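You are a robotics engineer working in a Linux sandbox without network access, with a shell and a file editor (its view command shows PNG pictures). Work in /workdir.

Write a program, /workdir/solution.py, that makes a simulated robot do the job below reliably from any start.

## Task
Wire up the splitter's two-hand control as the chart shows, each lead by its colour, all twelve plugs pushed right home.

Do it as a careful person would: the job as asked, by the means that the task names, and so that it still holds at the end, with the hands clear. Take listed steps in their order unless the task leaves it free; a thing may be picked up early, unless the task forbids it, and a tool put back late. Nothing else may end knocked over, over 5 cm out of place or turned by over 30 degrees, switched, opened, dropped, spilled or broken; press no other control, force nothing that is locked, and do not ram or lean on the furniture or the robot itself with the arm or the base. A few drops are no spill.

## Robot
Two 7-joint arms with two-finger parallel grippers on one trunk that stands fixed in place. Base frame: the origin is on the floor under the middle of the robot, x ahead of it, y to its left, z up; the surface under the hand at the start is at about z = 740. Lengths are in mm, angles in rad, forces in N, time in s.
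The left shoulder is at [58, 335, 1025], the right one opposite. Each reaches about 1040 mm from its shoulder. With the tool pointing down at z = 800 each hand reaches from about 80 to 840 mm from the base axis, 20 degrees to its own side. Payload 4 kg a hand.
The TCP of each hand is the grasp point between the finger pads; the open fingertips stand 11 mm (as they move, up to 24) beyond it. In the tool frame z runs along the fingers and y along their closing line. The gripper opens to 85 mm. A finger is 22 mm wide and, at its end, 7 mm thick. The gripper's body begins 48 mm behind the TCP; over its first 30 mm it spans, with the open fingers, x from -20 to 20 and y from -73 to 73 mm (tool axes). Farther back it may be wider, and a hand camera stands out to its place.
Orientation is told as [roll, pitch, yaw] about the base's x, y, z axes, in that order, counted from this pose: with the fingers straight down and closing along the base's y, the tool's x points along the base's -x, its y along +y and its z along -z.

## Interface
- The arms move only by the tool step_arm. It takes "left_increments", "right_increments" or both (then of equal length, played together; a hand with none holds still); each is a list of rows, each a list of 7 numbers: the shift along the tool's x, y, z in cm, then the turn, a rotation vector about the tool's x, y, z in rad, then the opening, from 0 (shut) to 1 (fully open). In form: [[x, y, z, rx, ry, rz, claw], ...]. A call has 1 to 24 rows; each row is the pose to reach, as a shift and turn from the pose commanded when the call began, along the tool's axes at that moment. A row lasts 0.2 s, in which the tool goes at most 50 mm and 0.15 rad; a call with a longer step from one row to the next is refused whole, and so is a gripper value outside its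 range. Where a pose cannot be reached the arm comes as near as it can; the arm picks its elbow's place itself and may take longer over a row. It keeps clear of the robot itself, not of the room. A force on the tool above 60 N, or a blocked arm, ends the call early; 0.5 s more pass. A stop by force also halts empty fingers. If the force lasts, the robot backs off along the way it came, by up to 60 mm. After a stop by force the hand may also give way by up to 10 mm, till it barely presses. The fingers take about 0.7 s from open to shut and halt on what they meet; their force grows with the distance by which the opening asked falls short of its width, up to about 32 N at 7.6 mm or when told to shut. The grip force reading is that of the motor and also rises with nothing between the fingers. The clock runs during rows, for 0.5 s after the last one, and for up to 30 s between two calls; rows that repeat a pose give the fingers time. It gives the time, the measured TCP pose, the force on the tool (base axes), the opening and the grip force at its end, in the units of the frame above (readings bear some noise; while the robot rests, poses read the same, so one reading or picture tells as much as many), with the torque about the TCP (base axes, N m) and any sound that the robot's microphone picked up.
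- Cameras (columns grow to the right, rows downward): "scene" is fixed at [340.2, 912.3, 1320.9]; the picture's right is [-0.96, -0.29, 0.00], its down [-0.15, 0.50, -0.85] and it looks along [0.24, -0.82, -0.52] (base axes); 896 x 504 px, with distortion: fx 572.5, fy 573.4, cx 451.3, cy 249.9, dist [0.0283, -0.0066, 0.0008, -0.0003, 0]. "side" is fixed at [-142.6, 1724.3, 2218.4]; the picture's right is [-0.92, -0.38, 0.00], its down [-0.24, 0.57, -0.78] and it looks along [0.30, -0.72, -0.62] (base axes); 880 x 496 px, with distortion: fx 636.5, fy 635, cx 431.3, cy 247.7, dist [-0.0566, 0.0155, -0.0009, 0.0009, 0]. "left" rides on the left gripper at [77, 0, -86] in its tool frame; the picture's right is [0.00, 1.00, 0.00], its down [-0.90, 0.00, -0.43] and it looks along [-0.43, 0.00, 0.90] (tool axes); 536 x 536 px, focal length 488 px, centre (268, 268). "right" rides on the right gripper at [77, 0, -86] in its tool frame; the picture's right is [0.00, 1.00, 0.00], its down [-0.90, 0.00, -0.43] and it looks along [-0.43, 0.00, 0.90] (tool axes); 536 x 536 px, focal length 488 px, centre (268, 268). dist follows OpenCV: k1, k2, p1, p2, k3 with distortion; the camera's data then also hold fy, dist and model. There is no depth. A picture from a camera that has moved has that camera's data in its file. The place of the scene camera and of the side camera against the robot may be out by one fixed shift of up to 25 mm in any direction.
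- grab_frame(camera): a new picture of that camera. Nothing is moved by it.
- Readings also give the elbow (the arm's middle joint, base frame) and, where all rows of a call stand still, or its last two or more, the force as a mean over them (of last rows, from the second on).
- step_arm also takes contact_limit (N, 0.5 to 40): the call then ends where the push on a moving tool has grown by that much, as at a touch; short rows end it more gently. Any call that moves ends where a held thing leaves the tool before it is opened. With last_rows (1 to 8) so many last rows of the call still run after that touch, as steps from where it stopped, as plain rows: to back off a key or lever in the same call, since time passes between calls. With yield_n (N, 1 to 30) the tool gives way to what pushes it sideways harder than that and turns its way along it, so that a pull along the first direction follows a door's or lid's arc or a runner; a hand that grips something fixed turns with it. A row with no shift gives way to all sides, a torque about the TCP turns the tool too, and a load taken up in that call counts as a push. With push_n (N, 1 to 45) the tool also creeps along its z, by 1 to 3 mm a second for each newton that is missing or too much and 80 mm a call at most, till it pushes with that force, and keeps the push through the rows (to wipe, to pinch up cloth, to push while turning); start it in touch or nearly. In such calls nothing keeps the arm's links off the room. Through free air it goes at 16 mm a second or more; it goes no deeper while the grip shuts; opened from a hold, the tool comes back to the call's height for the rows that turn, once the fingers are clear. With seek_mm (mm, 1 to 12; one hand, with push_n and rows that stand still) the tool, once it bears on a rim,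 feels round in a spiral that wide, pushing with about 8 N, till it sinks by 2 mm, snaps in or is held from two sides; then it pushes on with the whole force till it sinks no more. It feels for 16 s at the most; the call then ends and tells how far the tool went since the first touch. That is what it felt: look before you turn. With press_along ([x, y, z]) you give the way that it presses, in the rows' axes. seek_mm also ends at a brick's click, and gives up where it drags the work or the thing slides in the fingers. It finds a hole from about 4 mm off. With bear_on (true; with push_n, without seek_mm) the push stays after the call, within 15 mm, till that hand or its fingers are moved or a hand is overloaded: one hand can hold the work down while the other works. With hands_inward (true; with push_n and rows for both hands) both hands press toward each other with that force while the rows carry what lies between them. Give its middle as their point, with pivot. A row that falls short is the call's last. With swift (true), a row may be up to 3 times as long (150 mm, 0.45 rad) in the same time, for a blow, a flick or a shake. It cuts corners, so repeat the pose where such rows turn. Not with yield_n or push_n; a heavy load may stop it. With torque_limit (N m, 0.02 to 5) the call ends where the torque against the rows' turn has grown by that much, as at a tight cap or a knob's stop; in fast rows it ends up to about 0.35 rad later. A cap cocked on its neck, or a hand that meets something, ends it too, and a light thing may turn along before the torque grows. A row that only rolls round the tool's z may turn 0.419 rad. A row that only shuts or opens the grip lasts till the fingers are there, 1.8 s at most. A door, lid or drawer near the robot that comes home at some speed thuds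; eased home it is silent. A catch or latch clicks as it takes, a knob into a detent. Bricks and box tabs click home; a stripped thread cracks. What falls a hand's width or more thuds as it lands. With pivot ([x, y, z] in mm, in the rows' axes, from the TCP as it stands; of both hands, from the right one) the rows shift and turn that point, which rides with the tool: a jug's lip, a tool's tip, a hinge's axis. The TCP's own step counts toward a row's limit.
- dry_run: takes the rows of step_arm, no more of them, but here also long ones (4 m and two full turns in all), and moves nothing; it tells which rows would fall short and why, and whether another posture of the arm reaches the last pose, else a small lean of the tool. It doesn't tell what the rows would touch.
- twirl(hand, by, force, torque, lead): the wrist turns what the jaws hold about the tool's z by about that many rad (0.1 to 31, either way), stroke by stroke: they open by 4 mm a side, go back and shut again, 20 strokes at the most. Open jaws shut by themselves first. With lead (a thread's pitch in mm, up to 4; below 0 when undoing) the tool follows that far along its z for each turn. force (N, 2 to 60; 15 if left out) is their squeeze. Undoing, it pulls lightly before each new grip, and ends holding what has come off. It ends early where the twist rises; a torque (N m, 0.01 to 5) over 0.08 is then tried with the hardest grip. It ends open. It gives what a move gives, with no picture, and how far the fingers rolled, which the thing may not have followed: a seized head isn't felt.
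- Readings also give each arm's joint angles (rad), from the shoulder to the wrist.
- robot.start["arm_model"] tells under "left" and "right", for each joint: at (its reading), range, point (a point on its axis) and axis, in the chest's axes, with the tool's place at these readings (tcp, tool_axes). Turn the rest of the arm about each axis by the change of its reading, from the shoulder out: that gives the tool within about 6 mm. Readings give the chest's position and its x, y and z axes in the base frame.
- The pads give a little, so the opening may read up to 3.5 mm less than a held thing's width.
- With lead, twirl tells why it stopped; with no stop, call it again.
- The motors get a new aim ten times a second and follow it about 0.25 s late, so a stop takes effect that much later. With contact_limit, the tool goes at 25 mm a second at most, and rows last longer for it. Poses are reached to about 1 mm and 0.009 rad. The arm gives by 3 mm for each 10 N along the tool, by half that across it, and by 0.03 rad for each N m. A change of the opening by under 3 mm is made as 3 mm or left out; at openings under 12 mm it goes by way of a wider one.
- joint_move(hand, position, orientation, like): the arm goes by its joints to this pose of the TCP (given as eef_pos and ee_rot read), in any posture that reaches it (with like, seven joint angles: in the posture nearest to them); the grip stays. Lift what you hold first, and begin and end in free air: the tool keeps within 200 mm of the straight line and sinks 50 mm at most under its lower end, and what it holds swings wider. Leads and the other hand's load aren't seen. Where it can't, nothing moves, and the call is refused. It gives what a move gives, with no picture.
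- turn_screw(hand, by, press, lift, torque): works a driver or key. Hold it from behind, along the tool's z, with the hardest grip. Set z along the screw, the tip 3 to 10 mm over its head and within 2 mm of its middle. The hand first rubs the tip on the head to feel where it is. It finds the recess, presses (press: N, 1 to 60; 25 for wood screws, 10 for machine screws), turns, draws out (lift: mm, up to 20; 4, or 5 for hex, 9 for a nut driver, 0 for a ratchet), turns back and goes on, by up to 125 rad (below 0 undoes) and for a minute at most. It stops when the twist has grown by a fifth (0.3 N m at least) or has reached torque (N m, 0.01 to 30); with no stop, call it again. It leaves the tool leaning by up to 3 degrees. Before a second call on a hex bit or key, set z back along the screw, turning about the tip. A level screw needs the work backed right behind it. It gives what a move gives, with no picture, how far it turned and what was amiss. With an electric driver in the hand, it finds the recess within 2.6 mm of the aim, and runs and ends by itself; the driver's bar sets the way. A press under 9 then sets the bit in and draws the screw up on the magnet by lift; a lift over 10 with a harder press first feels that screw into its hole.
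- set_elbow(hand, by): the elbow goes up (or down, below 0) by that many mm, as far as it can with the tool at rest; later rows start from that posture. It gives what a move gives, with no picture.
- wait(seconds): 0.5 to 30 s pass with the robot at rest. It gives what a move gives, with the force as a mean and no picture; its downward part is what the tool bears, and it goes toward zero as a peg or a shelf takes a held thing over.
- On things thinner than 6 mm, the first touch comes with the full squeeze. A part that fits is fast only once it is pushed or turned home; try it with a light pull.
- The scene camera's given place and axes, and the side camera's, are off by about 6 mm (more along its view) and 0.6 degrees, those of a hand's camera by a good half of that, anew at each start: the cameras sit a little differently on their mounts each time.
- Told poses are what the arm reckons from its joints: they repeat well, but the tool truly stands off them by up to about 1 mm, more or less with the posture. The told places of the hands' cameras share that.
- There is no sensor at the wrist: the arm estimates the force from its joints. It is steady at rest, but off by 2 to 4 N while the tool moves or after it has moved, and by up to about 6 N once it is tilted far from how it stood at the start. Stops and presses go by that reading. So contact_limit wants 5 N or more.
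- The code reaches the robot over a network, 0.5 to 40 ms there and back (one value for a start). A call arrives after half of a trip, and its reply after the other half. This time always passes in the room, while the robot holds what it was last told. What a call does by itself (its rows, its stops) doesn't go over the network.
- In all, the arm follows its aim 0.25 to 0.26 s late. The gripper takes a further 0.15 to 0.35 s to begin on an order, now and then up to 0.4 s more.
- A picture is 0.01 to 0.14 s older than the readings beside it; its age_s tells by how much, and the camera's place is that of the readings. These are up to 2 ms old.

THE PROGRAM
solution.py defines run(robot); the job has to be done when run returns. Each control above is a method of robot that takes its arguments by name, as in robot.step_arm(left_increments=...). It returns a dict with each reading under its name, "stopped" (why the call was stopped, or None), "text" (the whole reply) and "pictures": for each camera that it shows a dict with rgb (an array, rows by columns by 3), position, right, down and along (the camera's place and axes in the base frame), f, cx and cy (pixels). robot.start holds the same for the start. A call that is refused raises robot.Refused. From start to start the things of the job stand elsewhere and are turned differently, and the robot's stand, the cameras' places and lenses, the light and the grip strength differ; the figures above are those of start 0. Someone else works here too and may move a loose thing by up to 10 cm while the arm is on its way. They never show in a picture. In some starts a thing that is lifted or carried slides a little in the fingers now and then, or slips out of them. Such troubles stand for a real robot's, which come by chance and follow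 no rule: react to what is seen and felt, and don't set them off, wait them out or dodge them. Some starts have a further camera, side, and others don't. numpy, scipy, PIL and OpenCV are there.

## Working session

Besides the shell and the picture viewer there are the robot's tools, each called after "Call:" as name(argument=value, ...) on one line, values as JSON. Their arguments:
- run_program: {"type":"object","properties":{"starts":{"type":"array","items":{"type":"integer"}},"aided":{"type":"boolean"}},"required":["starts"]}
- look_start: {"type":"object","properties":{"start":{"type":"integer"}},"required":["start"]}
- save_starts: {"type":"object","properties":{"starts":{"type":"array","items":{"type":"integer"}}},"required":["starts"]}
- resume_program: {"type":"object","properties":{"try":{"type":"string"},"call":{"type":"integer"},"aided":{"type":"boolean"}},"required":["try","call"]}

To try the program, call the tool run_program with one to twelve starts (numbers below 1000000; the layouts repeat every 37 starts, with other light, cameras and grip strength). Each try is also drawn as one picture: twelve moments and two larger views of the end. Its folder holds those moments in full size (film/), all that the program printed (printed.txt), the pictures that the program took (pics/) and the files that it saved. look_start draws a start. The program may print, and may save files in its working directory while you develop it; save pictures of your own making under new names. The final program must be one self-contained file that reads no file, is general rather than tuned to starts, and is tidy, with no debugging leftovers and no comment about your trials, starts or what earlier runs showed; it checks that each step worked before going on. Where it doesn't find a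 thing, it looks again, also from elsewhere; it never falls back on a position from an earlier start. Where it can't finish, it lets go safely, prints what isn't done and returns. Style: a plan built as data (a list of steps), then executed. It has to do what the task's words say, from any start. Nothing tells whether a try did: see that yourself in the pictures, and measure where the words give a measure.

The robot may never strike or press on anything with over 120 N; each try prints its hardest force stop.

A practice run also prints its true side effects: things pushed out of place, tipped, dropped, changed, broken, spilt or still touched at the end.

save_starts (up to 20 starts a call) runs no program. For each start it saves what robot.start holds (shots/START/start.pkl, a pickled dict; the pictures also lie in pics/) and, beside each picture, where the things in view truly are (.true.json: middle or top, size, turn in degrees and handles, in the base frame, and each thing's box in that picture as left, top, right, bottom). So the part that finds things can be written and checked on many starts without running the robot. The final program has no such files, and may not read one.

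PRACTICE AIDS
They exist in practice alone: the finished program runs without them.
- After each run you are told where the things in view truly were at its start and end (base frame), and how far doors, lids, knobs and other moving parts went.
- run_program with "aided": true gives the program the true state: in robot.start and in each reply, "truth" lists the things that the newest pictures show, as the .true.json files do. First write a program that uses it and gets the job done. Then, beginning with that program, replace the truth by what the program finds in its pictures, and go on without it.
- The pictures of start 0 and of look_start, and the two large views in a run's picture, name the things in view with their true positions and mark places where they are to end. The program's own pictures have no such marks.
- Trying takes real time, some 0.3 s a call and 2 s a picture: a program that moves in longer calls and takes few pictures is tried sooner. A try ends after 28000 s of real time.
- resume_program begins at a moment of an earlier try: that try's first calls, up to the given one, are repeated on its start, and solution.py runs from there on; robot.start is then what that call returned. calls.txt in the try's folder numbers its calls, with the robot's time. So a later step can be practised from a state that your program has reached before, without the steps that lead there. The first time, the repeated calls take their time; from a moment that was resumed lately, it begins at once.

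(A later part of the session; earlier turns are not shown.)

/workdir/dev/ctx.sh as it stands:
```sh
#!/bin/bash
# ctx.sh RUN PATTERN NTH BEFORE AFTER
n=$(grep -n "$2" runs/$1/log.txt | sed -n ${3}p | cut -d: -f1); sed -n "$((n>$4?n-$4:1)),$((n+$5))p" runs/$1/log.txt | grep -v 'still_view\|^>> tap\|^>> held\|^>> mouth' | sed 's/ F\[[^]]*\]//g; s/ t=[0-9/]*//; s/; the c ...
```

View /workdir/view/t.png

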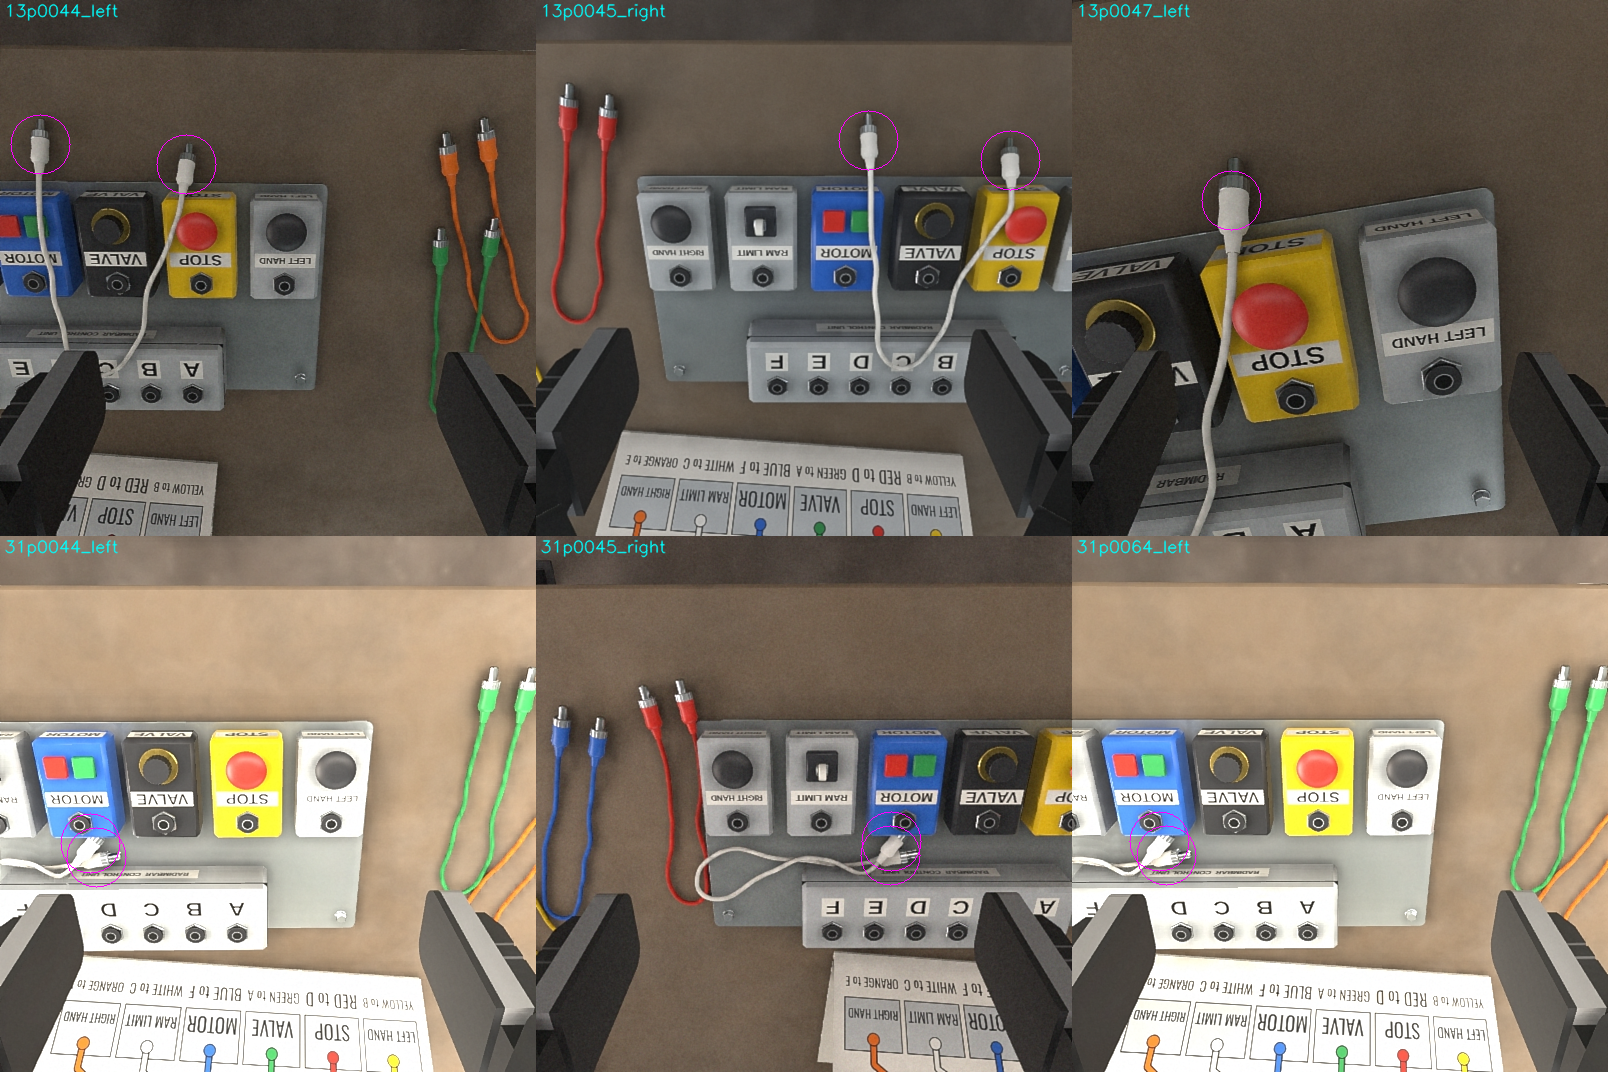

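```bash
cd /workdir
for r in 13 17; do grep -B24 'did not go into A' runs/032_start$r/log.txt | grep -v 'tap/press\|rock/press' | sed 's/ F\[[^]]*\]//g; s/ t=[0-9/]*//; s/ j\[[^]]*\]//g' | cut -c1-170 | grep 'look_at\|>>' | tail -12; done; dev/ctx.sh 032_start14 'PRINT unplug' 1 3 12 190
```

```text
>> tap 0 0.2 0.1
>> tap 1.8 0.2 -0.0
>> tap -1.8 0.2 0.1
>> tap 0.9 1.7 0.3
>> tap 0.9 -1.3 0.1
>> tap -0.9 1.7 0.1
>> tap -0.9 -1.3 0.4
>> tap 3.5 0.2 5.4
>> rock 22 3 5.9 None
>> rock 24 6 6.4 None
>> PRINT plug_in: its plug did not go into A.
>> tap -1.8 0.2 0.5
>> tap 0.9 1.7 -0.0
>> tap 0.9 -1.3 -0.0
>> tap -0.9 1.7 0.6
>> tap -0.9 -1.3 0.2
>> tap 3.5 0.2 0.7
>> tap -3.5 0.2 0.7
>> tap 2.7 1.7 0.7
>> tap 2.7 -1.3 0.7
>> tap -2.7 1.7 1.1
>> tap -2.7 -1.3 0.9
>> PRINT plug_in: its plug did not go into A.
#651 rock/press l [640,-101,841] op14.5 j[0.2,1.1,-1.0,1.4,-1.5,-0.9,-1.3] e1212  
#652 unplug/feel l [641,-100,888] op14.0 j[0.2,1.1,-1.1,1.4,-1.6,-0.9,-1.2] e1237  pop
#653 unplug l [632,-105,954] op14.8 j[0.2,1.0,-1.2,1.3,-1.7,-1.0,-1.1] e1263  
>> PRINT unplug: the left hand fell short of its aim.
#654 recover/wait   
#655 park/swing_to r [470,-330,1100] op60.0 j[-0.8,0.7,-1.7,1.4,-2.4,-1.8,-0.7] e1342  
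#656 hold_up/hold_up l [612,-107,970] op15.2 j[0.3,1.0,-1.3,1.0,-1.9,-1.3,-0.9] e1243 stopped in row 8 (left hand): the arm was blocked
#657 release/grip l [611,-109,969] op40.5 j[0.3,1.0,-1.3,1.0,-1.9,-1.3,-0.9] e1242  thud
>> PRINT take_hanging: stopped in row 8 (left hand): the arm was blocked
#658 recover/wait   
#659 park/swing_to l [469,330,1100] op40.5 j[-0.8,0.7,-1.7,1.4,-2.4,-1.8,-0.7] e1346  
#660 park/swing_to r [470,-330,1100] op60.0 j[-0.8,0.7,-1.7,1.4,-2.4,-1.8,-0.7] e1343  
#661 park/swing_to l [470,330,1100] op40.5 j[-0.8,0.7,-1.7,1.4,-2.4,-1.8,-0.7] e1346  
#662 park/swing_to r [470,-330,1100] op60.0 j[-0.8,0.7,-1.7,1.4,-2.4,-1.8,-0.7] e1342  
#663 park/swing_to l [470,330,1100] op40.5 j[-0.8,0.7,-1.7,1.4,-2.4,-1.8,-0.7] e1346  
#664 park/swing_to r [470,-330,1100] op60.0 j[-0.8,0.7,-1.7,1.4,-2.4,-1.8,-0.7] e1342  
```

```bash
cd /workdir && ls && ls src dev && wc -l src/* && cat dev/build.sh
```

```text
__pycache__
dev
pics
runs
shots
solution.py
src
start0
view
dev:
base0.py
base1.py
build.sh
cal.pkl
colours.pkl
ctx.sh
geo.py
hang_whi.pkl
hook.py
kin.py
lib.py
m_drop.py
m_one.py
m_survey.py
m_x.py
mkx.py
mont.py
ortho.py
sh.sh
sim.py
sum.py
t1.py
t10.py
t11.py
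t12.py
t13.py
t14.py
t15.py
t16.py
t17.py
t18.py
t19.py
t2.py
t20.py
t21.py
t22.py
t23.py
t24.py
t25.py
t26.py
t27.py
t28.py
t29.py
t3.py
t30.py
t31.py
t4.py
t5.py
t6.py
t7.py
t8.py
t9.py
tile.py
x1.py

src:
p1_geom.py
p2_board.py
p3_chart.py
p4_plug.py
p5_robot.py
p6_job.py
  174 src/p1_geom.py
  106 src/p2_board.py
   40 src/p3_chart.py
  217 src/p4_plug.py
  136 src/p5_robot.py
  590 src/p6_job.py
 1263 total
#!/bin/bash
# build.sh [main.py]  : dev build;  build.sh final : final
cd /workdir
if [ "$1" = final ]; then cat src/p*.py > solution.py; else cat src/p*.py dev/hook.py $1 > solution.py; fi
python -m py_compile solution.py && wc -l solution.py
```

```bash
cd /workdir && cat src/p1* src/p2*
```

```text
from collections import namedtuple
from itertools import combinations, permutations, product

import cv2
import numpy as np
from scipy.interpolate import make_interp_spline
from scipy.optimize import least_squares, linear_sum_assignment
from scipy.spatial.transform import Rotation, Slerp

# ------------------------------------------------------------------ the parts (mm)

TABLE_Z = 740.0
DEVICES = ("LEFT HAND", "STOP", "VALVE", "MOTOR", "RAM LIMIT", "RIGHT HAND")
PORTS = tuple("ABCDEF")
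# The mouths of the sockets in the board's frame: backward, to the left, above the bench.
SOCKETS = {name: np.array([0.0, 195.0 - 78 * i, 44.0]) for i, name in enumerate(DEVICES)}
SOCKETS.update({name: np.array([116.0, 105.0 - 42 * i, 61.0]) for i, name in enumerate(PORTS)})
# The housings on the board: from and to backward, half width, height of the top.
HOUSINGS = ((-80, 16, 228, 40), (-76, -36, 220, 66), (66, 134, 131, 56))

# A plug by the distance from its tip: the pin's and the collar's ends, the middle, the radii.
PIN, COLLAR, MIDDLE, PLUG_RADIUS = 13.3, 20.2, 25.0, 7.45
# How far the middle of a plug that is home stands above the socket's mouth.
SEATED = MIDDLE - PIN
PROFILE = np.array([(0, 3.2), (1, 4), (13.2, 4), (13.3, 7.45), (20.2, 7.45), (20.3, 7.15), (28, 6.7), (35.5, 7.1),
                    (38.8, 6.2), (41, 4.15), (50.5, 2.9), (50.6, 2.15), (99, 2.15)])

# Hue and its tolerance (degrees) and the least saturation of each coloured lead.
HUES = {"red": (3, 9, 0.5), "orange": (22, 8, 0.6), "yellow": (51, 14, 0.5),
        "green": (128, 32, 0.36), "blue": (218, 20, 0.45)}
COLOURS = (*HUES, "white")

# ------------------------------------------------------------------ geometry

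UP = np.array([0.0, 0.0, 1.0])
SIDE = {"left": 1, "right": -1}
OTHER = {"left": "right", "right": "left"}


def unit(v):
    v = np.asarray(v, float)
    return v / np.linalg.norm(v, axis=-1, keepdims=True)


def turn(vector):
    return Rotation.from_rotvec(vector).as_matrix()


def turn_between(a, b):
    """The rotation vector, in the axes of a, that takes orientation a to b."""
    return Rotation.from_matrix(a.T @ b).as_rotvec()


def from_angles(angles):
    return Rotation.from_euler("xyz", angles).as_matrix() @ np.diag([-1.0, 1.0, -1.0])


def attitude(heading, lean=0.0, roll=0.0):
    """Tool axes with the fingers swung from straight down toward a heading (degrees)."""
    return from_angles(np.radians([0, -lean, heading])) @ turn([0, 0, np.radians(roll)])


def toward(heading):
    return np.array([np.cos(np.radians(heading)), np.sin(np.radians(heading)), 0.0])


def heading_of(vector):
    return np.degrees(np.arctan2(vector[1], vector[0]))


def ramp(value, low, high):
    return np.clip((value - low) / (high - low), 0, 1)


def sample(image, pixels):
    """An image's values at any array of (column, row); zero outside of it."""
    flat = np.nan_to_num(pixels, nan=-9).clip(-9, 9999).astype(np.float32).reshape(-1, 2)
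    count = len(flat)
    grid = np.resize(flat, (count // 1024 + 1, 1024, 2))
    values = cv2.remap(image, grid, None, cv2.INTER_LINEAR)
    return values.reshape(-1, *image.shape[2:])[:count].reshape(pixels.shape[:-1] + image.shape[2:])


class View:
    """One picture of a hand camera; mount is the camera's shift and turn on its bracket."""

    def __init__(self, hand, picture, mount):
        self.hand = hand
        self.rgb = np.asarray(picture["rgb"], np.float32) / 255
        self.f = float(picture["f"])
        self.centre = np.array([picture["cx"], picture["cy"]], float) - 0.5
        told = np.column_stack([picture[k] for k in ("right", "down", "along")])
        self.told = np.array(picture["position"], float), Rotation.from_matrix(told).as_matrix()
        self.place(mount)
        self.masks, self.slopes = {}, None

    def place(self, mount):
        position, axes = self.told
        self.position, self.axes = position + axes @ mount[:3], axes @ turn(mount[3:])

    def project(self, points):
        local = (points - self.position) @ self.axes
        return self.centre + self.f * local[..., :2] / np.maximum(local[..., 2:], 1e-3)

    def on_level(self, pixels, z):
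        """Where the rays of these pixels meet a level plane."""
        rays = np.concatenate([(pixels - self.centre) / self.f, np.ones_like(pixels[..., :1])], -1) @ self.axes.T
        return self.position + rays * (z - self.position[2]) / np.minimum(rays[..., 2:], -1e-3)

    def sees(self, points, margin=0):
        pixels = self.project(points)
        return ((pixels >= margin) & (pixels < np.array(self.rgb.shape[1::-1]) - 1 - margin)).all(-1)

    def gray(self):
        return cv2.cvtColor(self.rgb, cv2.COLOR_RGB2GRAY)

    def differs_from(self, other):
        return (np.abs(cv2.GaussianBlur(self.rgb - other.rgb, (0, 0), 2.5)).max(-1) > 0.08).sum() >= 80

    def edges(self):
        """The products xx, xy and yy of the picture's slopes, scaled by the steepest slope close by."""
        if self.slopes is None:
            soft = cv2.GaussianBlur(np.sqrt(self.rgb + 0.01), (0, 0), 0.9)
            dx, dy = (cv2.Sobel(soft, -1, *order, scale=1 / 8) for order in ((1, 0), (0, 1)))
            slopes = np.dstack([(a * b).sum(-1) for a, b in ((dx, dx), (dx, dy), (dy, dy))])
            steepest = cv2.blur(cv2.dilate(np.sqrt(slopes[..., 0] + slopes[..., 2]), np.ones((3, 3))), (3, 3))
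            self.slopes = slopes / (steepest[..., None] + 0.012) ** 2
        return self.slopes

    def burnt_orange(self, soft):
        """Where overexposure makes orange look yellow: its red is cut off, its green is as bright as the bench."""
        bright = self.rgb.max(-1)
        nearby = cv2.medianBlur((255 * bright[::8, ::8]).astype(np.uint8), 21) / 255
        bench = np.minimum(cv2.resize(nearby, bright.shape[::-1]), np.median(bright))
        return (soft[..., 0] > 0.95) & (soft[..., 1] < np.clip(1.18 * bench, 0.68, 0.95))

    def mask(self, colour):
        """How much each pixel looks like a lead of that colour, from 0 to 1."""
        if colour not in self.masks:
            soft = cv2.GaussianBlur(self.rgb, (0, 0), 0.7)
            hue, sat, val = cv2.split(cv2.cvtColor(soft, cv2.COLOR_RGB2HSV))
            if colour == "white":
                usual, pale = np.median(val), np.clip(np.percentile(sat, 60) - 0.08, 0.23, 0.36)
                found = ramp(sat, pale + 0.04, pale - 0.04) * ramp(val, min(1.1 * usual, 0.9), min(1.45 * usual, 0.98))
            else:
                middle, width, least = HUES[colour]
                if colour == "orange":
                    burnt = self.burnt_orange(soft) & (hue > middle) & (hue < 60)
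                    hue, sat = np.where(burnt, middle, hue), sat + 0.1 * burnt
                off = np.abs((hue - middle + 180) % 360 - 180)
                found = ramp(off, width + 3, width - 3) * ramp(sat, least - 0.08, least + 0.05) * ramp(val, 0.06, 0.13)
            self.masks[colour] = found.astype(np.float32)
        return self.masks[colour]


def plane_grid(low, high, z, step):
    """Points of a level plane; the first index runs along x and the second along y."""
    x, y = np.meshgrid(np.arange(low[0], high[0], step), np.arange(low[1], high[1], step), indexing="ij")
    return np.stack([x, y, np.full_like(x, z, float)], -1)


def radii(half, step):
    span = np.arange(-half, half + 1) * step
    return np.hypot(*np.meshgrid(span, span))


def peaks(scores, count, apart):
    """The (row, column) of an image's highest places that lie apart from each other."""
    scores, found = scores.copy(), []
    for _ in range(count):
        row, column = np.unravel_index(scores.argmax(), scores.shape)
        found.append((row, column))
        cv2.circle(scores, (int(column), int(row)), int(apart), -9, -1)
    return found

# ------------------------------------------------------------------ seeing the board


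class Board:
    """The mounting plate, with its origin on the bench under the middle of the devices' sockets."""

    def __init__(self, pose):
        self.pose = np.array(pose, float)
        self.origin, self.axes = self.pose[:3], turn([0, 0, self.pose[3]])
        self.heading = np.degrees(self.pose[3])

    def to_base(self, local):
        return self.origin + np.asarray(local, float) @ self.axes.T

    def to_local(self, points):
        return (points - self.origin) @ self.axes

    def socket(self, name):
        return self.to_base(SOCKETS[name])

    def height(self, points, margin=0.0):
        """The z of the bench or of the housing at these places."""
        local = self.to_local(points)
        top = np.zeros(local.shape[:-1])
        for front, back, half, height in HOUSINGS:
            over = ((local[..., 0] > front - margin) & (local[..., 0] < back + margin)
                    & (np.abs(local[..., 1]) < half + margin))
            top = np.maximum(top, over * height)
        return top + self.origin[2]


def find_board(views):
    """The board's rough pose from the pattern of its dark sockets and two coloured boxes, or None."""
    low, high, step = (300, -500), (950, 500), 2.0
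    r = radii(8, step)
    inner, outer = r <= 8.5, (r > 12) & (r <= 16)
    spot = (outer / outer.sum() - inner / inner.sum()).astype(np.float32)

    def merged(z, feature):
        grid = plane_grid(low, high, TABLE_Z + z, step)
        return np.max([feature(v, v.project(grid)) * v.sees(grid, 15) for v in views], 0).astype(np.float32)

    def dark_spots(view, pixels):
        flat = np.log(sample(cv2.GaussianBlur(view.gray(), (0, 0), 1), pixels) + 0.03)
        return np.clip(cv2.filter2D(flat, -1, spot), 0, 1)

    rows = {z: merged(z, dark_spots) for z in {s[2] for s in SOCKETS.values()}}
    cues = [(rows[s[2]], s) for s in SOCKETS.values()]
    for name, colour in (("STOP", "yellow"), ("MOTOR", "blue")):
        box = merged(40, lambda view, pixels: cv2.blur(sample(view.mask(colour), pixels), (31, 31)))
        cues.append((3 * box, SOCKETS[name] - [30, 0, 0]))
    best = (0, None)
    for yaw in np.radians(np.arange(-30, 30.1, 1)):
        total = 0
        for image, offset in cues:
            dx, dy = (turn([0, 0, yaw]) @ offset)[:2] / step
            total = total + cv2.warpAffine(image, np.float32([[1, 0, -dy], [0, 1, -dx]]), image.shape[::-1])
        i, j = np.unravel_index(total.argmax(), total.shape)
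        if total[i, j] > best[0]:
            best = (total[i, j], [low[0] + i * step, low[1] + j * step, TABLE_Z, yaw])
    return Board(best[1]) if best[0] > 7 else None


def find_mouth(view, guess, reach):
    """The middle of the bright ring round a socket's hole near a guess, in its plane, or None."""
    step, half = 0.25, 34
    if not view.sees(guess, 25):
        return None
    span = reach + half * step
    grid = plane_grid(guess - span, guess + span, guess[2], step)
    flat = np.sqrt(sample(view.gray(), view.project(grid)))
    r = radii(half, step)
    blur = max(0.45, 0.9 * np.linalg.norm(guess - view.position) / view.f)
    ring = np.exp(-0.5 * ((r - 4.9) / blur) ** 2) + 0.25 * ramp(r, 4.4, 5.4)
    match = cv2.matchTemplate(flat, ring.astype(np.float32), cv2.TM_CCOEFF_NORMED, mask=(r < 8).astype(np.float32))
    match = np.nan_to_num(match, posinf=0)
    i, j = np.unravel_index(match.argmax(), match.shape)
    return grid[i + half, j + half] if match[i, j] > 0.55 else None


def fit_board(views, board):
    """Fit the board's pose and both cameras' mounts to the sockets seen; None if too few are."""
    spread = np.tile([2.5, 2.5, 6, 0.005, 0.005, 0.005], 2)
    state = np.r_[board.pose, np.zeros(12)]

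    def apply(state):
        mounts = {"left": state[4:10], "right": state[10:16]}
        for view in views:
            view.place(mounts[view.hand])
        return Board(state[:4]), mounts

    def misses(state):
        board, _ = apply(state)
        return np.concatenate([view.project(board.socket(name)) - pixel for view, name, pixel in seen])

    for reach in (9, 3):
        board, _ = apply(state)
        found = [(view, name, find_mouth(view, board.socket(name), reach)) for view in views for name in SOCKETS]
        seen = [(view, name, view.project(mouth)) for view, name, mouth in found if mouth is not None]
        if min(sum(view.hand == hand for view, _, _ in seen) for hand in SIDE) < 10:
            return None
        state = least_squares(lambda s: np.r_[misses(s) / 1.5, s[4:] / spread, (s[2] - TABLE_Z) / 0.5], state,
                              loss="soft_l1", x_scale=np.r_[1, 1, 1, 0.003, spread]).x
    return apply(state) if np.median(np.abs(misses(state))) < 2 else None
```

```bash
cd /workdir && cat src/p3* src/p4* src/p5*
```

```text
# ------------------------------------------------------------------ reading the chart


def dot_maps(view):
    """For each colour, how much each pixel looks like the middle of a dot on the chart."""
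    r = radii(12, 1.0)
    inner, rim, outer = ((part / part.sum()).astype(np.float32) for part in (r <= 4, (r > 4.5) & (r < 7), r > 8.5))
    gray = np.log(view.gray() + 0.05)
    maps = {colour: cv2.filter2D(view.mask(colour), -1, inner - outer) for colour in HUES}
    maps["white"] = np.clip(2 * cv2.filter2D(gray, -1, inner - rim), 0, 0.5)
    return maps


def dot_rows(view):
    """Rows of six evenly spaced dots, best first, as (score, distance, colours from left to right)."""
    maps, level = dot_maps(view), TABLE_Z + 130
    dots = [view.on_level(np.array(peak[::-1], float), level) for colour in HUES for peak in peaks(maps[colour], 6, 14)]
    rows = np.array([a + np.outer(np.arange(6) - i, b - a) / (j - i) for a, b in permutations(dots, 2)
                     if 40 < a[1] - b[1] < 600 and abs(a[0] - b[0]) < 0.6 * (a[1] - b[1])
                     for i, j in combinations(range(6), 2) if j - i > 1]).reshape(-1, 6, 3)
    matches = np.stack([sample(maps[colour], view.project(rows)) for colour in COLOURS], -1)
    found = []
    for row, match in zip(rows, matches):
        slots, colours = linear_sum_assignment(match, maximize=True)
        picked = match[slots, colours]
        if picked[colours != COLOURS.index("white")].min() > 0.3:
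            found.append((picked.sum(), row[:, 0].mean(), [COLOURS[k] for k in colours]))
    return sorted(found, reverse=True)


def read_chart(view):
    """The device and the port of each colour, or None; the chart's lower row of dots are the devices."""
    rows = dot_rows(view)
    others = [row for row in rows if abs(row[1] - rows[0][1]) > 90]
    if not others:
        return None
    (_, _, devices), (_, _, ports) = sorted([rows[0], others[0]], key=lambda row: row[1])
    return {colour: (DEVICES[devices.index(colour)], PORTS[ports.index(colour)]) for colour in COLOURS}

# ------------------------------------------------------------------ seeing a plug


class Plug:
    """Where a plug is: its middle and the way that its pin points."""

    def __init__(self, middle, axis, score=0.0):
        self.middle, self.axis, self.score = np.array(middle, float), unit(axis), score

    def at(self, distance):
        """The point on the axis that far from the tip."""
        return self.middle + (MIDDLE - distance) * self.axis

    def into(self, place, axes):
        return Plug(axes.T @ (self.middle - place), axes.T @ self.axis, self.score)

    def out_of(self, place, axes):
        return Plug(place + axes @ self.middle, axes @ self.axis, self.score)


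def radius(distance):
    return np.interp(distance, *PROFILE.T)


def outline():
    """Pairs of near points along a plug's visible edges, as (from the tip, across, toward the eye)."""
    along = np.r_[2:13:2.0, 14.5, 16.5, 18.5, 22:39:2.0, 43:51:1.5]
    pairs = [[(s, side * radius(s), 0) for s in (at - 0.4, at + 0.4)] for at in along for side in (-1, 1)]
    for s, r, widest in ((0.5, 3.6, 0.9), (PIN, PLUG_RADIUS, 1.2), (COLLAR, 7.3, 1.2)):
        pairs += [[(s, r * np.sin(a), r * np.cos(a)) for a in (at - 0.05, at + 0.05)]
                  for at in np.linspace(-widest, widest, 8)]
    return np.array(pairs).transpose(1, 0, 2)


def colour_probes():
    """Points that should and should not show the lead's colour, and their weights."""
    inside = [(s, c, 3) for s in (24, 29, 34) for c in (-4.8, 0, 4.8)] + [(s, 0, 1) for s in (42, 46, 50, 54)]
    outside = [(s, c * (radius(s) + 3), 0) for s in (23, 29, 35, 47, 52) for c in (-1, 1)]
    outside += [(16, c, 5) for c in (-4, 0, 4)] + [(6, c, 0) for c in (-7.5, 7.5)] + [(s, 0, 2) for s in (-4, 3, 8)]
    weights = np.r_[np.full(len(inside), 1 / len(inside)), np.full(len(outside), -1 / len(outside))]
    return np.array(inside + outside, float), weights


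GOOD_FIT = 1.65
# A hanging plug has no others near it but may have anything behind it, so its colour counts for less.
ALOFT_TINT, ALOFT_FIT = 0.4, 0.8
OUTLINE = outline()
PROBES, PROBE_WEIGHTS = colour_probes()


def plug_pixels(view, middles, axes, points):
    """The pixels of these model points for each of many plug poses."""
    across = unit(np.cross(axes, view.position - middles))
    frames = np.stack(np.broadcast_arrays(-axes, across, np.cross(across, axes)), 1)
    return view.project(middles[:, None] + (points - [MIDDLE, 0, 0]) @ frames)


def colour_fit(view, colour, middles, axes):
    return sample(view.mask(colour), plug_pixels(view, middles, axes, PROBES)) @ PROBE_WEIGHTS


def edge_fit(view, middles, axes):
    first, second = (plug_pixels(view, middles, axes, points) for points in OUTLINE)
    tx, ty = np.moveaxis(unit(second - first + 1e-9), -1, 0)
    xx, xy, yy = np.moveaxis(sample(view.edges(), (first + second) / 2), -1, 0)
    crossing = np.clip(xx * ty * ty - 2 * xy * tx * ty + yy * tx * tx, 0, xx + yy)
    return 2 * (np.sqrt(crossing) - 0.7 * np.sqrt(xx + yy - crossing + 1e-9)).mean(-1)


def full_fit(views, colour, middles, axes, tint=1.0):
    """How well each pose fits the views by its edges and, with the weight tint, by its colour."""
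    return np.mean([tint * colour_fit(v, colour, middles, axes) + edge_fit(v, middles, axes) for v in views], 0)


def sight_plug(views, colour, guess, shift=2.0, depth=5.0, tilt=0.1, tint=1.0, penalty=None):
    """The pose near a guess that fits the views best; shift, depth (mm) and tilt (rad) say how near."""
    random = np.random.default_rng(0)
    ray = unit(guess.middle - views[0].position)
    across = unit(np.cross(guess.axis, ray))
    shifts, tilts = np.array([across, np.cross(across, ray), ray]), np.array([across, np.cross(across, guess.axis)])
    mean, cover = np.zeros(5), np.diag(np.array([shift, shift, depth, tilt, tilt]) ** 2)
    for _ in range(22):
        tries = np.vstack([mean, random.multivariate_normal(mean, cover, 180)])
        middles, axes = guess.middle + tries[:, :3] @ shifts, unit(guess.axis + tries[:, 3:] @ tilts)
        scores = full_fit(views, colour, middles, axes, tint)
        order = np.argsort(-(scores - (penalty(middles, axes) if penalty else 0)))
        steps = tries[order[:22]] - mean
        mean, cover = mean + steps.mean(0), 0.25 * cover + 0.75 * steps.T @ steps / len(steps)
    return Plug(middles[order[0]], axes[order[0]], scores[order[0]])


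def settle_depth(views, colour, view, plug, near, reach):
    """Slide and tip a plug in the ways that one view cannot tell, till it fits all the views best."""
    ray = unit(plug.middle - view.position)
    depth, tilt = np.array(list(product(np.arange(-reach, reach), np.arange(-0.6, 0.61, 0.1)))).T[..., None]
    middles, axes = plug.middle + depth * ray, unit(plug.axis + tilt * unit(ray - ray @ plug.axis * plug.axis))
    scores = full_fit(views, colour, middles, axes, ALOFT_TINT) - (np.linalg.norm(middles - near, axis=1) > reach)
    return Plug(middles[scores.argmax()], axes[scores.argmax()], scores.max())


def merge_sightings(views, plugs):
    """The one plug that several views show, and by how many mm they disagree."""
    pull, push, lean = np.zeros((3, 3)), np.zeros(3), np.zeros((3, 3))
    for view, plug in zip(views, plugs):
        distance, ray = np.linalg.norm(plug.middle - view.position), unit(plug.middle - view.position)
        across = unit(np.cross(plug.axis, ray))
        trust = 0.05 + ramp(plug.score, 0.9, GOOD_FIT)
        weight = trust * (np.eye(3) - 0.94 * np.outer(ray, ray)) / distance ** 2
        pull, push = pull + weight, push + weight @ plug.middle
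        lean += trust * (np.outer(across, across) + 0.02 * (np.eye(3) - np.outer(plug.axis, plug.axis))) / distance
    middle, axis = np.linalg.solve(pull, push), np.linalg.eigh(lean)[1][:, 0]
    miss = max(np.linalg.norm(np.cross(middle - v.position, unit(p.middle - v.position))) for v, p in zip(views, plugs))
    return Plug(middle, axis * np.sign(axis @ plugs[0].axis), np.mean([plug.score for plug in plugs])), miss


def best_apart(middles, scores, count, apart):
    """The indices of the best scores whose places lie apart from each other."""
    scores, chosen = scores.copy(), []
    for _ in range(count):
        chosen.append(scores.argmax())
        scores[np.linalg.norm(middles - middles[chosen[-1]], axis=1) < apart] = -np.inf
    return chosen


def hanging_guesses(view, colour, near, reach):
    """The likeliest poses of a hanging plug in one view, at the distance of the place near which it hangs."""
    spread = np.arange(-reach, reach + 1, 2.0)
    middles = near + np.array([at for at in product(spread, spread) if np.hypot(*at) < reach]) @ view.axes.T[:2]
    showing = sample(cv2.blur(view.mask(colour), (15, 15)), view.project(middles + 4 * UP))
    middles = middles[showing >= min(0.15, showing.max())]
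    leans = unit([-UP] + [tilt * toward(heading) - UP for tilt, step in ((0.25, 60), (0.55, 30), (1.1, 30))
                          for heading in range(0, 360, step)])
    scores = np.array([full_fit([view], colour, middles, lean[None], ALOFT_TINT) for lean in leans])
    return [sight_plug([view], colour, Plug(middles[i], leans[scores[:, i].argmax()]), tint=ALOFT_TINT)
            for i in best_apart(middles, scores.max(0), 9 if colour == "white" else 4, 10)]


def find_hanging(views, colour, near, reach):
    """The plug that hangs within reach of a place, pin down."""
    guesses = [settle_depth(views, colour, view, guess, near, reach) for view in views
               for guess in hanging_guesses(view, colour, near, reach)]
    guesses.sort(key=lambda plug: -plug.score)
    return max((sight_plug(views, colour, guess, 1.5, 2.5, tint=ALOFT_TINT) for guess in guesses[:4]),
               key=lambda plug: plug.score)


def find_lying(view, colour, board):
    """The plugs of a colour that lie on the bench or on the board, best first."""
    size, mask = int(10 * view.f / (view.position[2] - TABLE_Z)) | 1, view.mask(colour)
    blobs = cv2.blur(mask, (size, size)) - 0.8 * cv2.blur(mask, (4 * size + 1, 4 * size + 1))
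    stride = max(2, size // 4)
    spots = stride * np.argwhere(blobs[::stride, ::stride] > 0.3)[:, ::-1].astype(float)
    low, high = (view.on_level(spots, TABLE_Z + PLUG_RADIUS + z) for z in (0, 40))
    bodies = np.where(board.height(high)[:, None] > TABLE_Z + 20, high, low)
    back, across, _ = board.to_local(bodies).T
    strengths = sample(blobs, spots) - 9.0 * ((bodies[:, 0] < 250) | (back > np.where(abs(across) < 330, 200, 330)))
    bodies = bodies[np.argsort(-strengths)[:min(500, (strengths > 0).sum())]]
    if not len(bodies):
        return []
    ways = np.array([toward(heading) for heading in range(0, 360, 12)])
    axes = np.tile(ways, (len(bodies), 1))
    middles = np.repeat(bodies, len(ways), 0) + 4.5 * axes
    scores = colour_fit(view, colour, middles, axes) + 0.3 * edge_fit(view, middles, axes)
    found = []
    for i in best_apart(middles + 5 * axes, scores, 9, 10):
        z = middles[i, 2]
        found.append(sight_plug([view], colour, Plug(middles[i], axes[i]),
                                penalty=lambda m, a: ((m[:, 2] - z) / 25) ** 2 + (a[:, 2] / 0.6) ** 2))
    found.sort(key=lambda plug: -plug.score)
    return [plug for k, plug in enumerate(found) if plug.score > GOOD_FIT
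            and all(np.linalg.norm(plug.middle - better.middle) > 11 for better in found[:k])]


Grasp = namedtuple("Grasp", "cost point plug opening by_body")


def lying_grasps(view, colour, board):
    """Ways to pinch the plugs of a colour from above, by the body or by the cable behind it."""
    clutter = cv2.blur(np.max([view.mask(any_colour) for any_colour in COLOURS], 0), (3, 3))
    grasps = []
    for plug in find_lying(view, colour, board):
        across = unit(np.cross(UP, plug.axis))
        likeness = max(colour_fit(view, other, plug.middle[None], plug.axis[None])[0] for other in HUES if other != colour)
        for distance, half, openings, price in ((29, 8.5, (28, 21), 0), (60, 5, (20, 15), 0.22)):
            for opening, shift in product(openings, (0, -1, 1)):
                point = plug.at(distance) + shift * (opening / 2 - half - 1) * across
                sideways = [y for y in np.arange(-opening / 2 - 8, opening / 2 + 8.1)
                            if abs(y + (point - plug.middle) @ across) > half]
                swept = point + np.array([x * plug.axis + y * across for x in range(-12, 13, 3) for y in sideways])
                links = point + np.array([x * plug.axis + y * across for x in (-13, 13) for y in range(-36, 37, 12)])
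                cost = price + sample(clutter, view.project(swept)).mean() + 0.02 * abs(shift) + 0.4 / opening
                cost += 0.1 * (2.2 - plug.score) + abs(plug.axis[2]) / 3 + 2 * ramp(likeness, 0.3, 0.7)
                hemmed_in = board.height(links).max() > point[2] + 12
                grasps.append(Grasp(cost + hemmed_in, point, plug, opening, price == 0))
    return grasps


def sight_held(view, hand_pose, guess):
    """The plug between the fingers as their own camera shows it; it and the guess are in the tool's axes."""
    grid = np.array(list(product(np.arange(-13, 13.1, 0.5), np.arange(-1.5, 1.6, 0.5), np.arange(-0.3, 0.21, 0.05))))
    along, across, tilt = grid.T[..., None]
    middles = guess.middle * [1, 0, 1] + along * guess.axis + across * [0, 1, 0]
    ways = np.cos(tilt) * guess.axis + np.sin(tilt) * np.cross([0, 1, 0], guess.axis)
    place, axes = hand_pose
    scores = edge_fit(view, place + middles @ axes.T, ways @ axes.T)
    best = (scores - 0.01 * ((along / 4) ** 2 + (tilt / 0.1) ** 2)[:, 0]).argmax()
    note(f"held {grid[best].round(2)} {scores[best]:.2f}")
    return Plug(middles[best], guess.axis, scores[best])


def sight_standing(view, colour, mouth):
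    """How well a plug of that colour is seen in a socket, and by how many mm it stands above home."""
    grid = np.array(list(product([0], np.arange(-1.5, 1.6, 0.5), np.arange(-3, 9, 0.25))))
    middles, axes = mouth + SEATED * UP + grid, np.tile(-UP, (len(grid), 1))
    scores = colour_fit(view, colour, middles, axes) + edge_fit(view, middles, axes)
    return scores.max() * view.sees(mouth + SEATED * UP, 30), grid[scores.argmax(), 2]

# ------------------------------------------------------------------ moving the arms


class Trouble(Exception):
    """A step did not work out."""


class Stopped(Trouble):
    """A move was ended early by a force, a blocked arm or a lost hold."""


class Arms:
    """Both arms, moved by poses in the base frame."""

    ROW_TIME, MOST_ROWS, FULL_OPENING = 0.2, 24, 85.0

    def __init__(self, robot):
        self.robot = robot
        self.state = dict(robot.start)
        self.aim = {hand: self.pose(hand) for hand in SIDE}
        self.claw = {hand: min(1.0, self.opening(hand) / self.FULL_OPENING) for hand in SIDE}
        self.mounts = {hand: np.zeros(6) for hand in SIDE}
        self.sounds = []

    def pose(self, hand):
        return np.array(self.state[hand + "_eef_pos"], float), from_angles(self.state[hand + "_ee_rot"])

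    def opening(self, hand):
        return float(self.state[hand + "_opening"])

    def joints(self, hand):
        return np.array(self.state[hand + "_joint angles"], float)

    def call(self, control, **arguments):
        try:
            reply = getattr(self.robot, control)(**arguments)
        except self.robot.Refused as refusal:
            raise Trouble(f"{control} was refused: {refusal}") from refusal
        self.state.update({"heard": None}, **reply)  # dev
        self.state.update(reply)
        if reply.get("heard"):
            self.sounds.append(str(reply["heard"]))
        return reply

    def heard(self, word):
        """How often that sound has been heard."""
        return sum(word in sound for sound in self.sounds)

    def wait(self, seconds):
        self.call("wait", seconds=seconds)

    def look(self, hand):
        return View(hand, self.robot.grab_frame(camera=hand)["pictures"][hand], self.mounts[hand])

    def rows(self, hand, poses):
        place, axes = self.aim[hand]
        return [[*map(float, axes.T @ (p - place) / 10), *map(float, turn_between(axes, r)), self.claw[hand]]
                for p, r in poses]

    def reaches(self, hand, *path):
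        reply = self.robot.dry_run(**{hand + "_increments": self.rows(hand, path)})
        return not any("fall short" in key for key in reply)

    def play(self, poses, **options):
        """Send each hand through its poses, one a row; returns why it was stopped, or None."""
        for first in range(0, len(next(iter(poses.values()))), self.MOST_ROWS):
            part = {hand: row[first:first + self.MOST_ROWS] for hand, row in poses.items()}
            reply = self.call("step_arm", **{h + "_increments": self.rows(h, p) for h, p in part.items()}, **options)
            for hand in part:
                self.aim[hand] = self.pose(hand) if reply["stopped"] else part[hand][-1]
            if reply["stopped"]:
                return reply["stopped"]
        return None

    def move(self, paths, speed=240.0, spin=0.7, ease=3, **options):
        """Take the hands together through their lists of (place, axes), evened out over that many rows."""
        legs = max(len(path) for path in paths.values())
        paths = {h: [self.aim[h], *path, *[path[-1]] * (legs - len(path))] for h, path in paths.items()}
        lasts = [max(max(np.linalg.norm(path[i + 1][0] - path[i][0]) / speed,
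                         np.linalg.norm(turn_between(path[i][1], path[i + 1][1])) / spin, 1e-3)
                     for path in paths.values()) for i in range(legs)]
        marks = np.r_[0, np.cumsum(lasts)]
        count = int(np.ceil(marks[-1] / self.ROW_TIME))
        times = np.clip(np.arange(2 - ease, count + ease) / count, 0, 1) * marks[-1]
        poses = {}
        for hand, path in paths.items():
            places = make_interp_spline(marks, [place for place, _ in path], k=1)(times)
            turns = Slerp(marks, Rotation.from_matrix([axes for _, axes in path]))(times)
            poses[hand] = [(places[i:i + ease].mean(0), turns[i:i + ease].mean().as_matrix())
                           for i in range(count + ease - 1)]
        return self.play(poses, **options)

    def travel(self, paths, **options):
        """A move through free air, which has to arrive."""
        stopped = self.move(paths, **options)
        short = [hand for hand in paths if np.linalg.norm(self.pose(hand)[0] - paths[hand][-1][0]) > 12
                 or np.linalg.norm(turn_between(self.pose(hand)[1], paths[hand][-1][1])) > 0.1]
        for hand in short:
            if np.linalg.norm(self.state[hand + "_wrist_force"]) < 12:
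                self.aim[hand] = self.pose(hand)
        if stopped:
            raise Stopped(stopped)
        if short:
            raise Trouble(f"the {short[0]} hand fell short of its aim")

    def go(self, hand, *path, **options):
        self.travel({hand: list(path)}, **options)

    def feel(self, hand, pose, limit):
        """Go slowly to a pose; True if something in the way pushed back that hard."""
        return bool(self.move({hand: [pose]}, speed=25, ease=1, contact_limit=limit))

    def shifted(self, hand, shift):
        place, axes = self.aim[hand]
        return place + shift, axes

    def set_opening(self, hand, opening):
        """The opening that the fingers take with the next move."""
        self.claw[hand] = float(opening) / self.FULL_OPENING

    def grip(self, hand, opening):
        self.set_opening(hand, opening)
        self.play({hand: [self.aim[hand]]})
        return self.opening(hand)

    def elbow_to(self, hand, z):
        self.call("set_elbow", hand=hand, by=float(z - self.state[hand + "_elbow"][2]))

    def swing_to(self, hand, place, axes, like):
        """Go by the joints to a pose, in the posture nearest to the given one."""
        angles = Rotation.from_matrix(axes @ np.diag([-1.0, 1.0, -1.0])).as_euler("xyz")
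        self.call("joint_move", hand=hand, position=[*map(float, place)], orientation=[*map(float, angles)],
                  like=list(like))
        self.aim[hand] = self.pose(hand)
```

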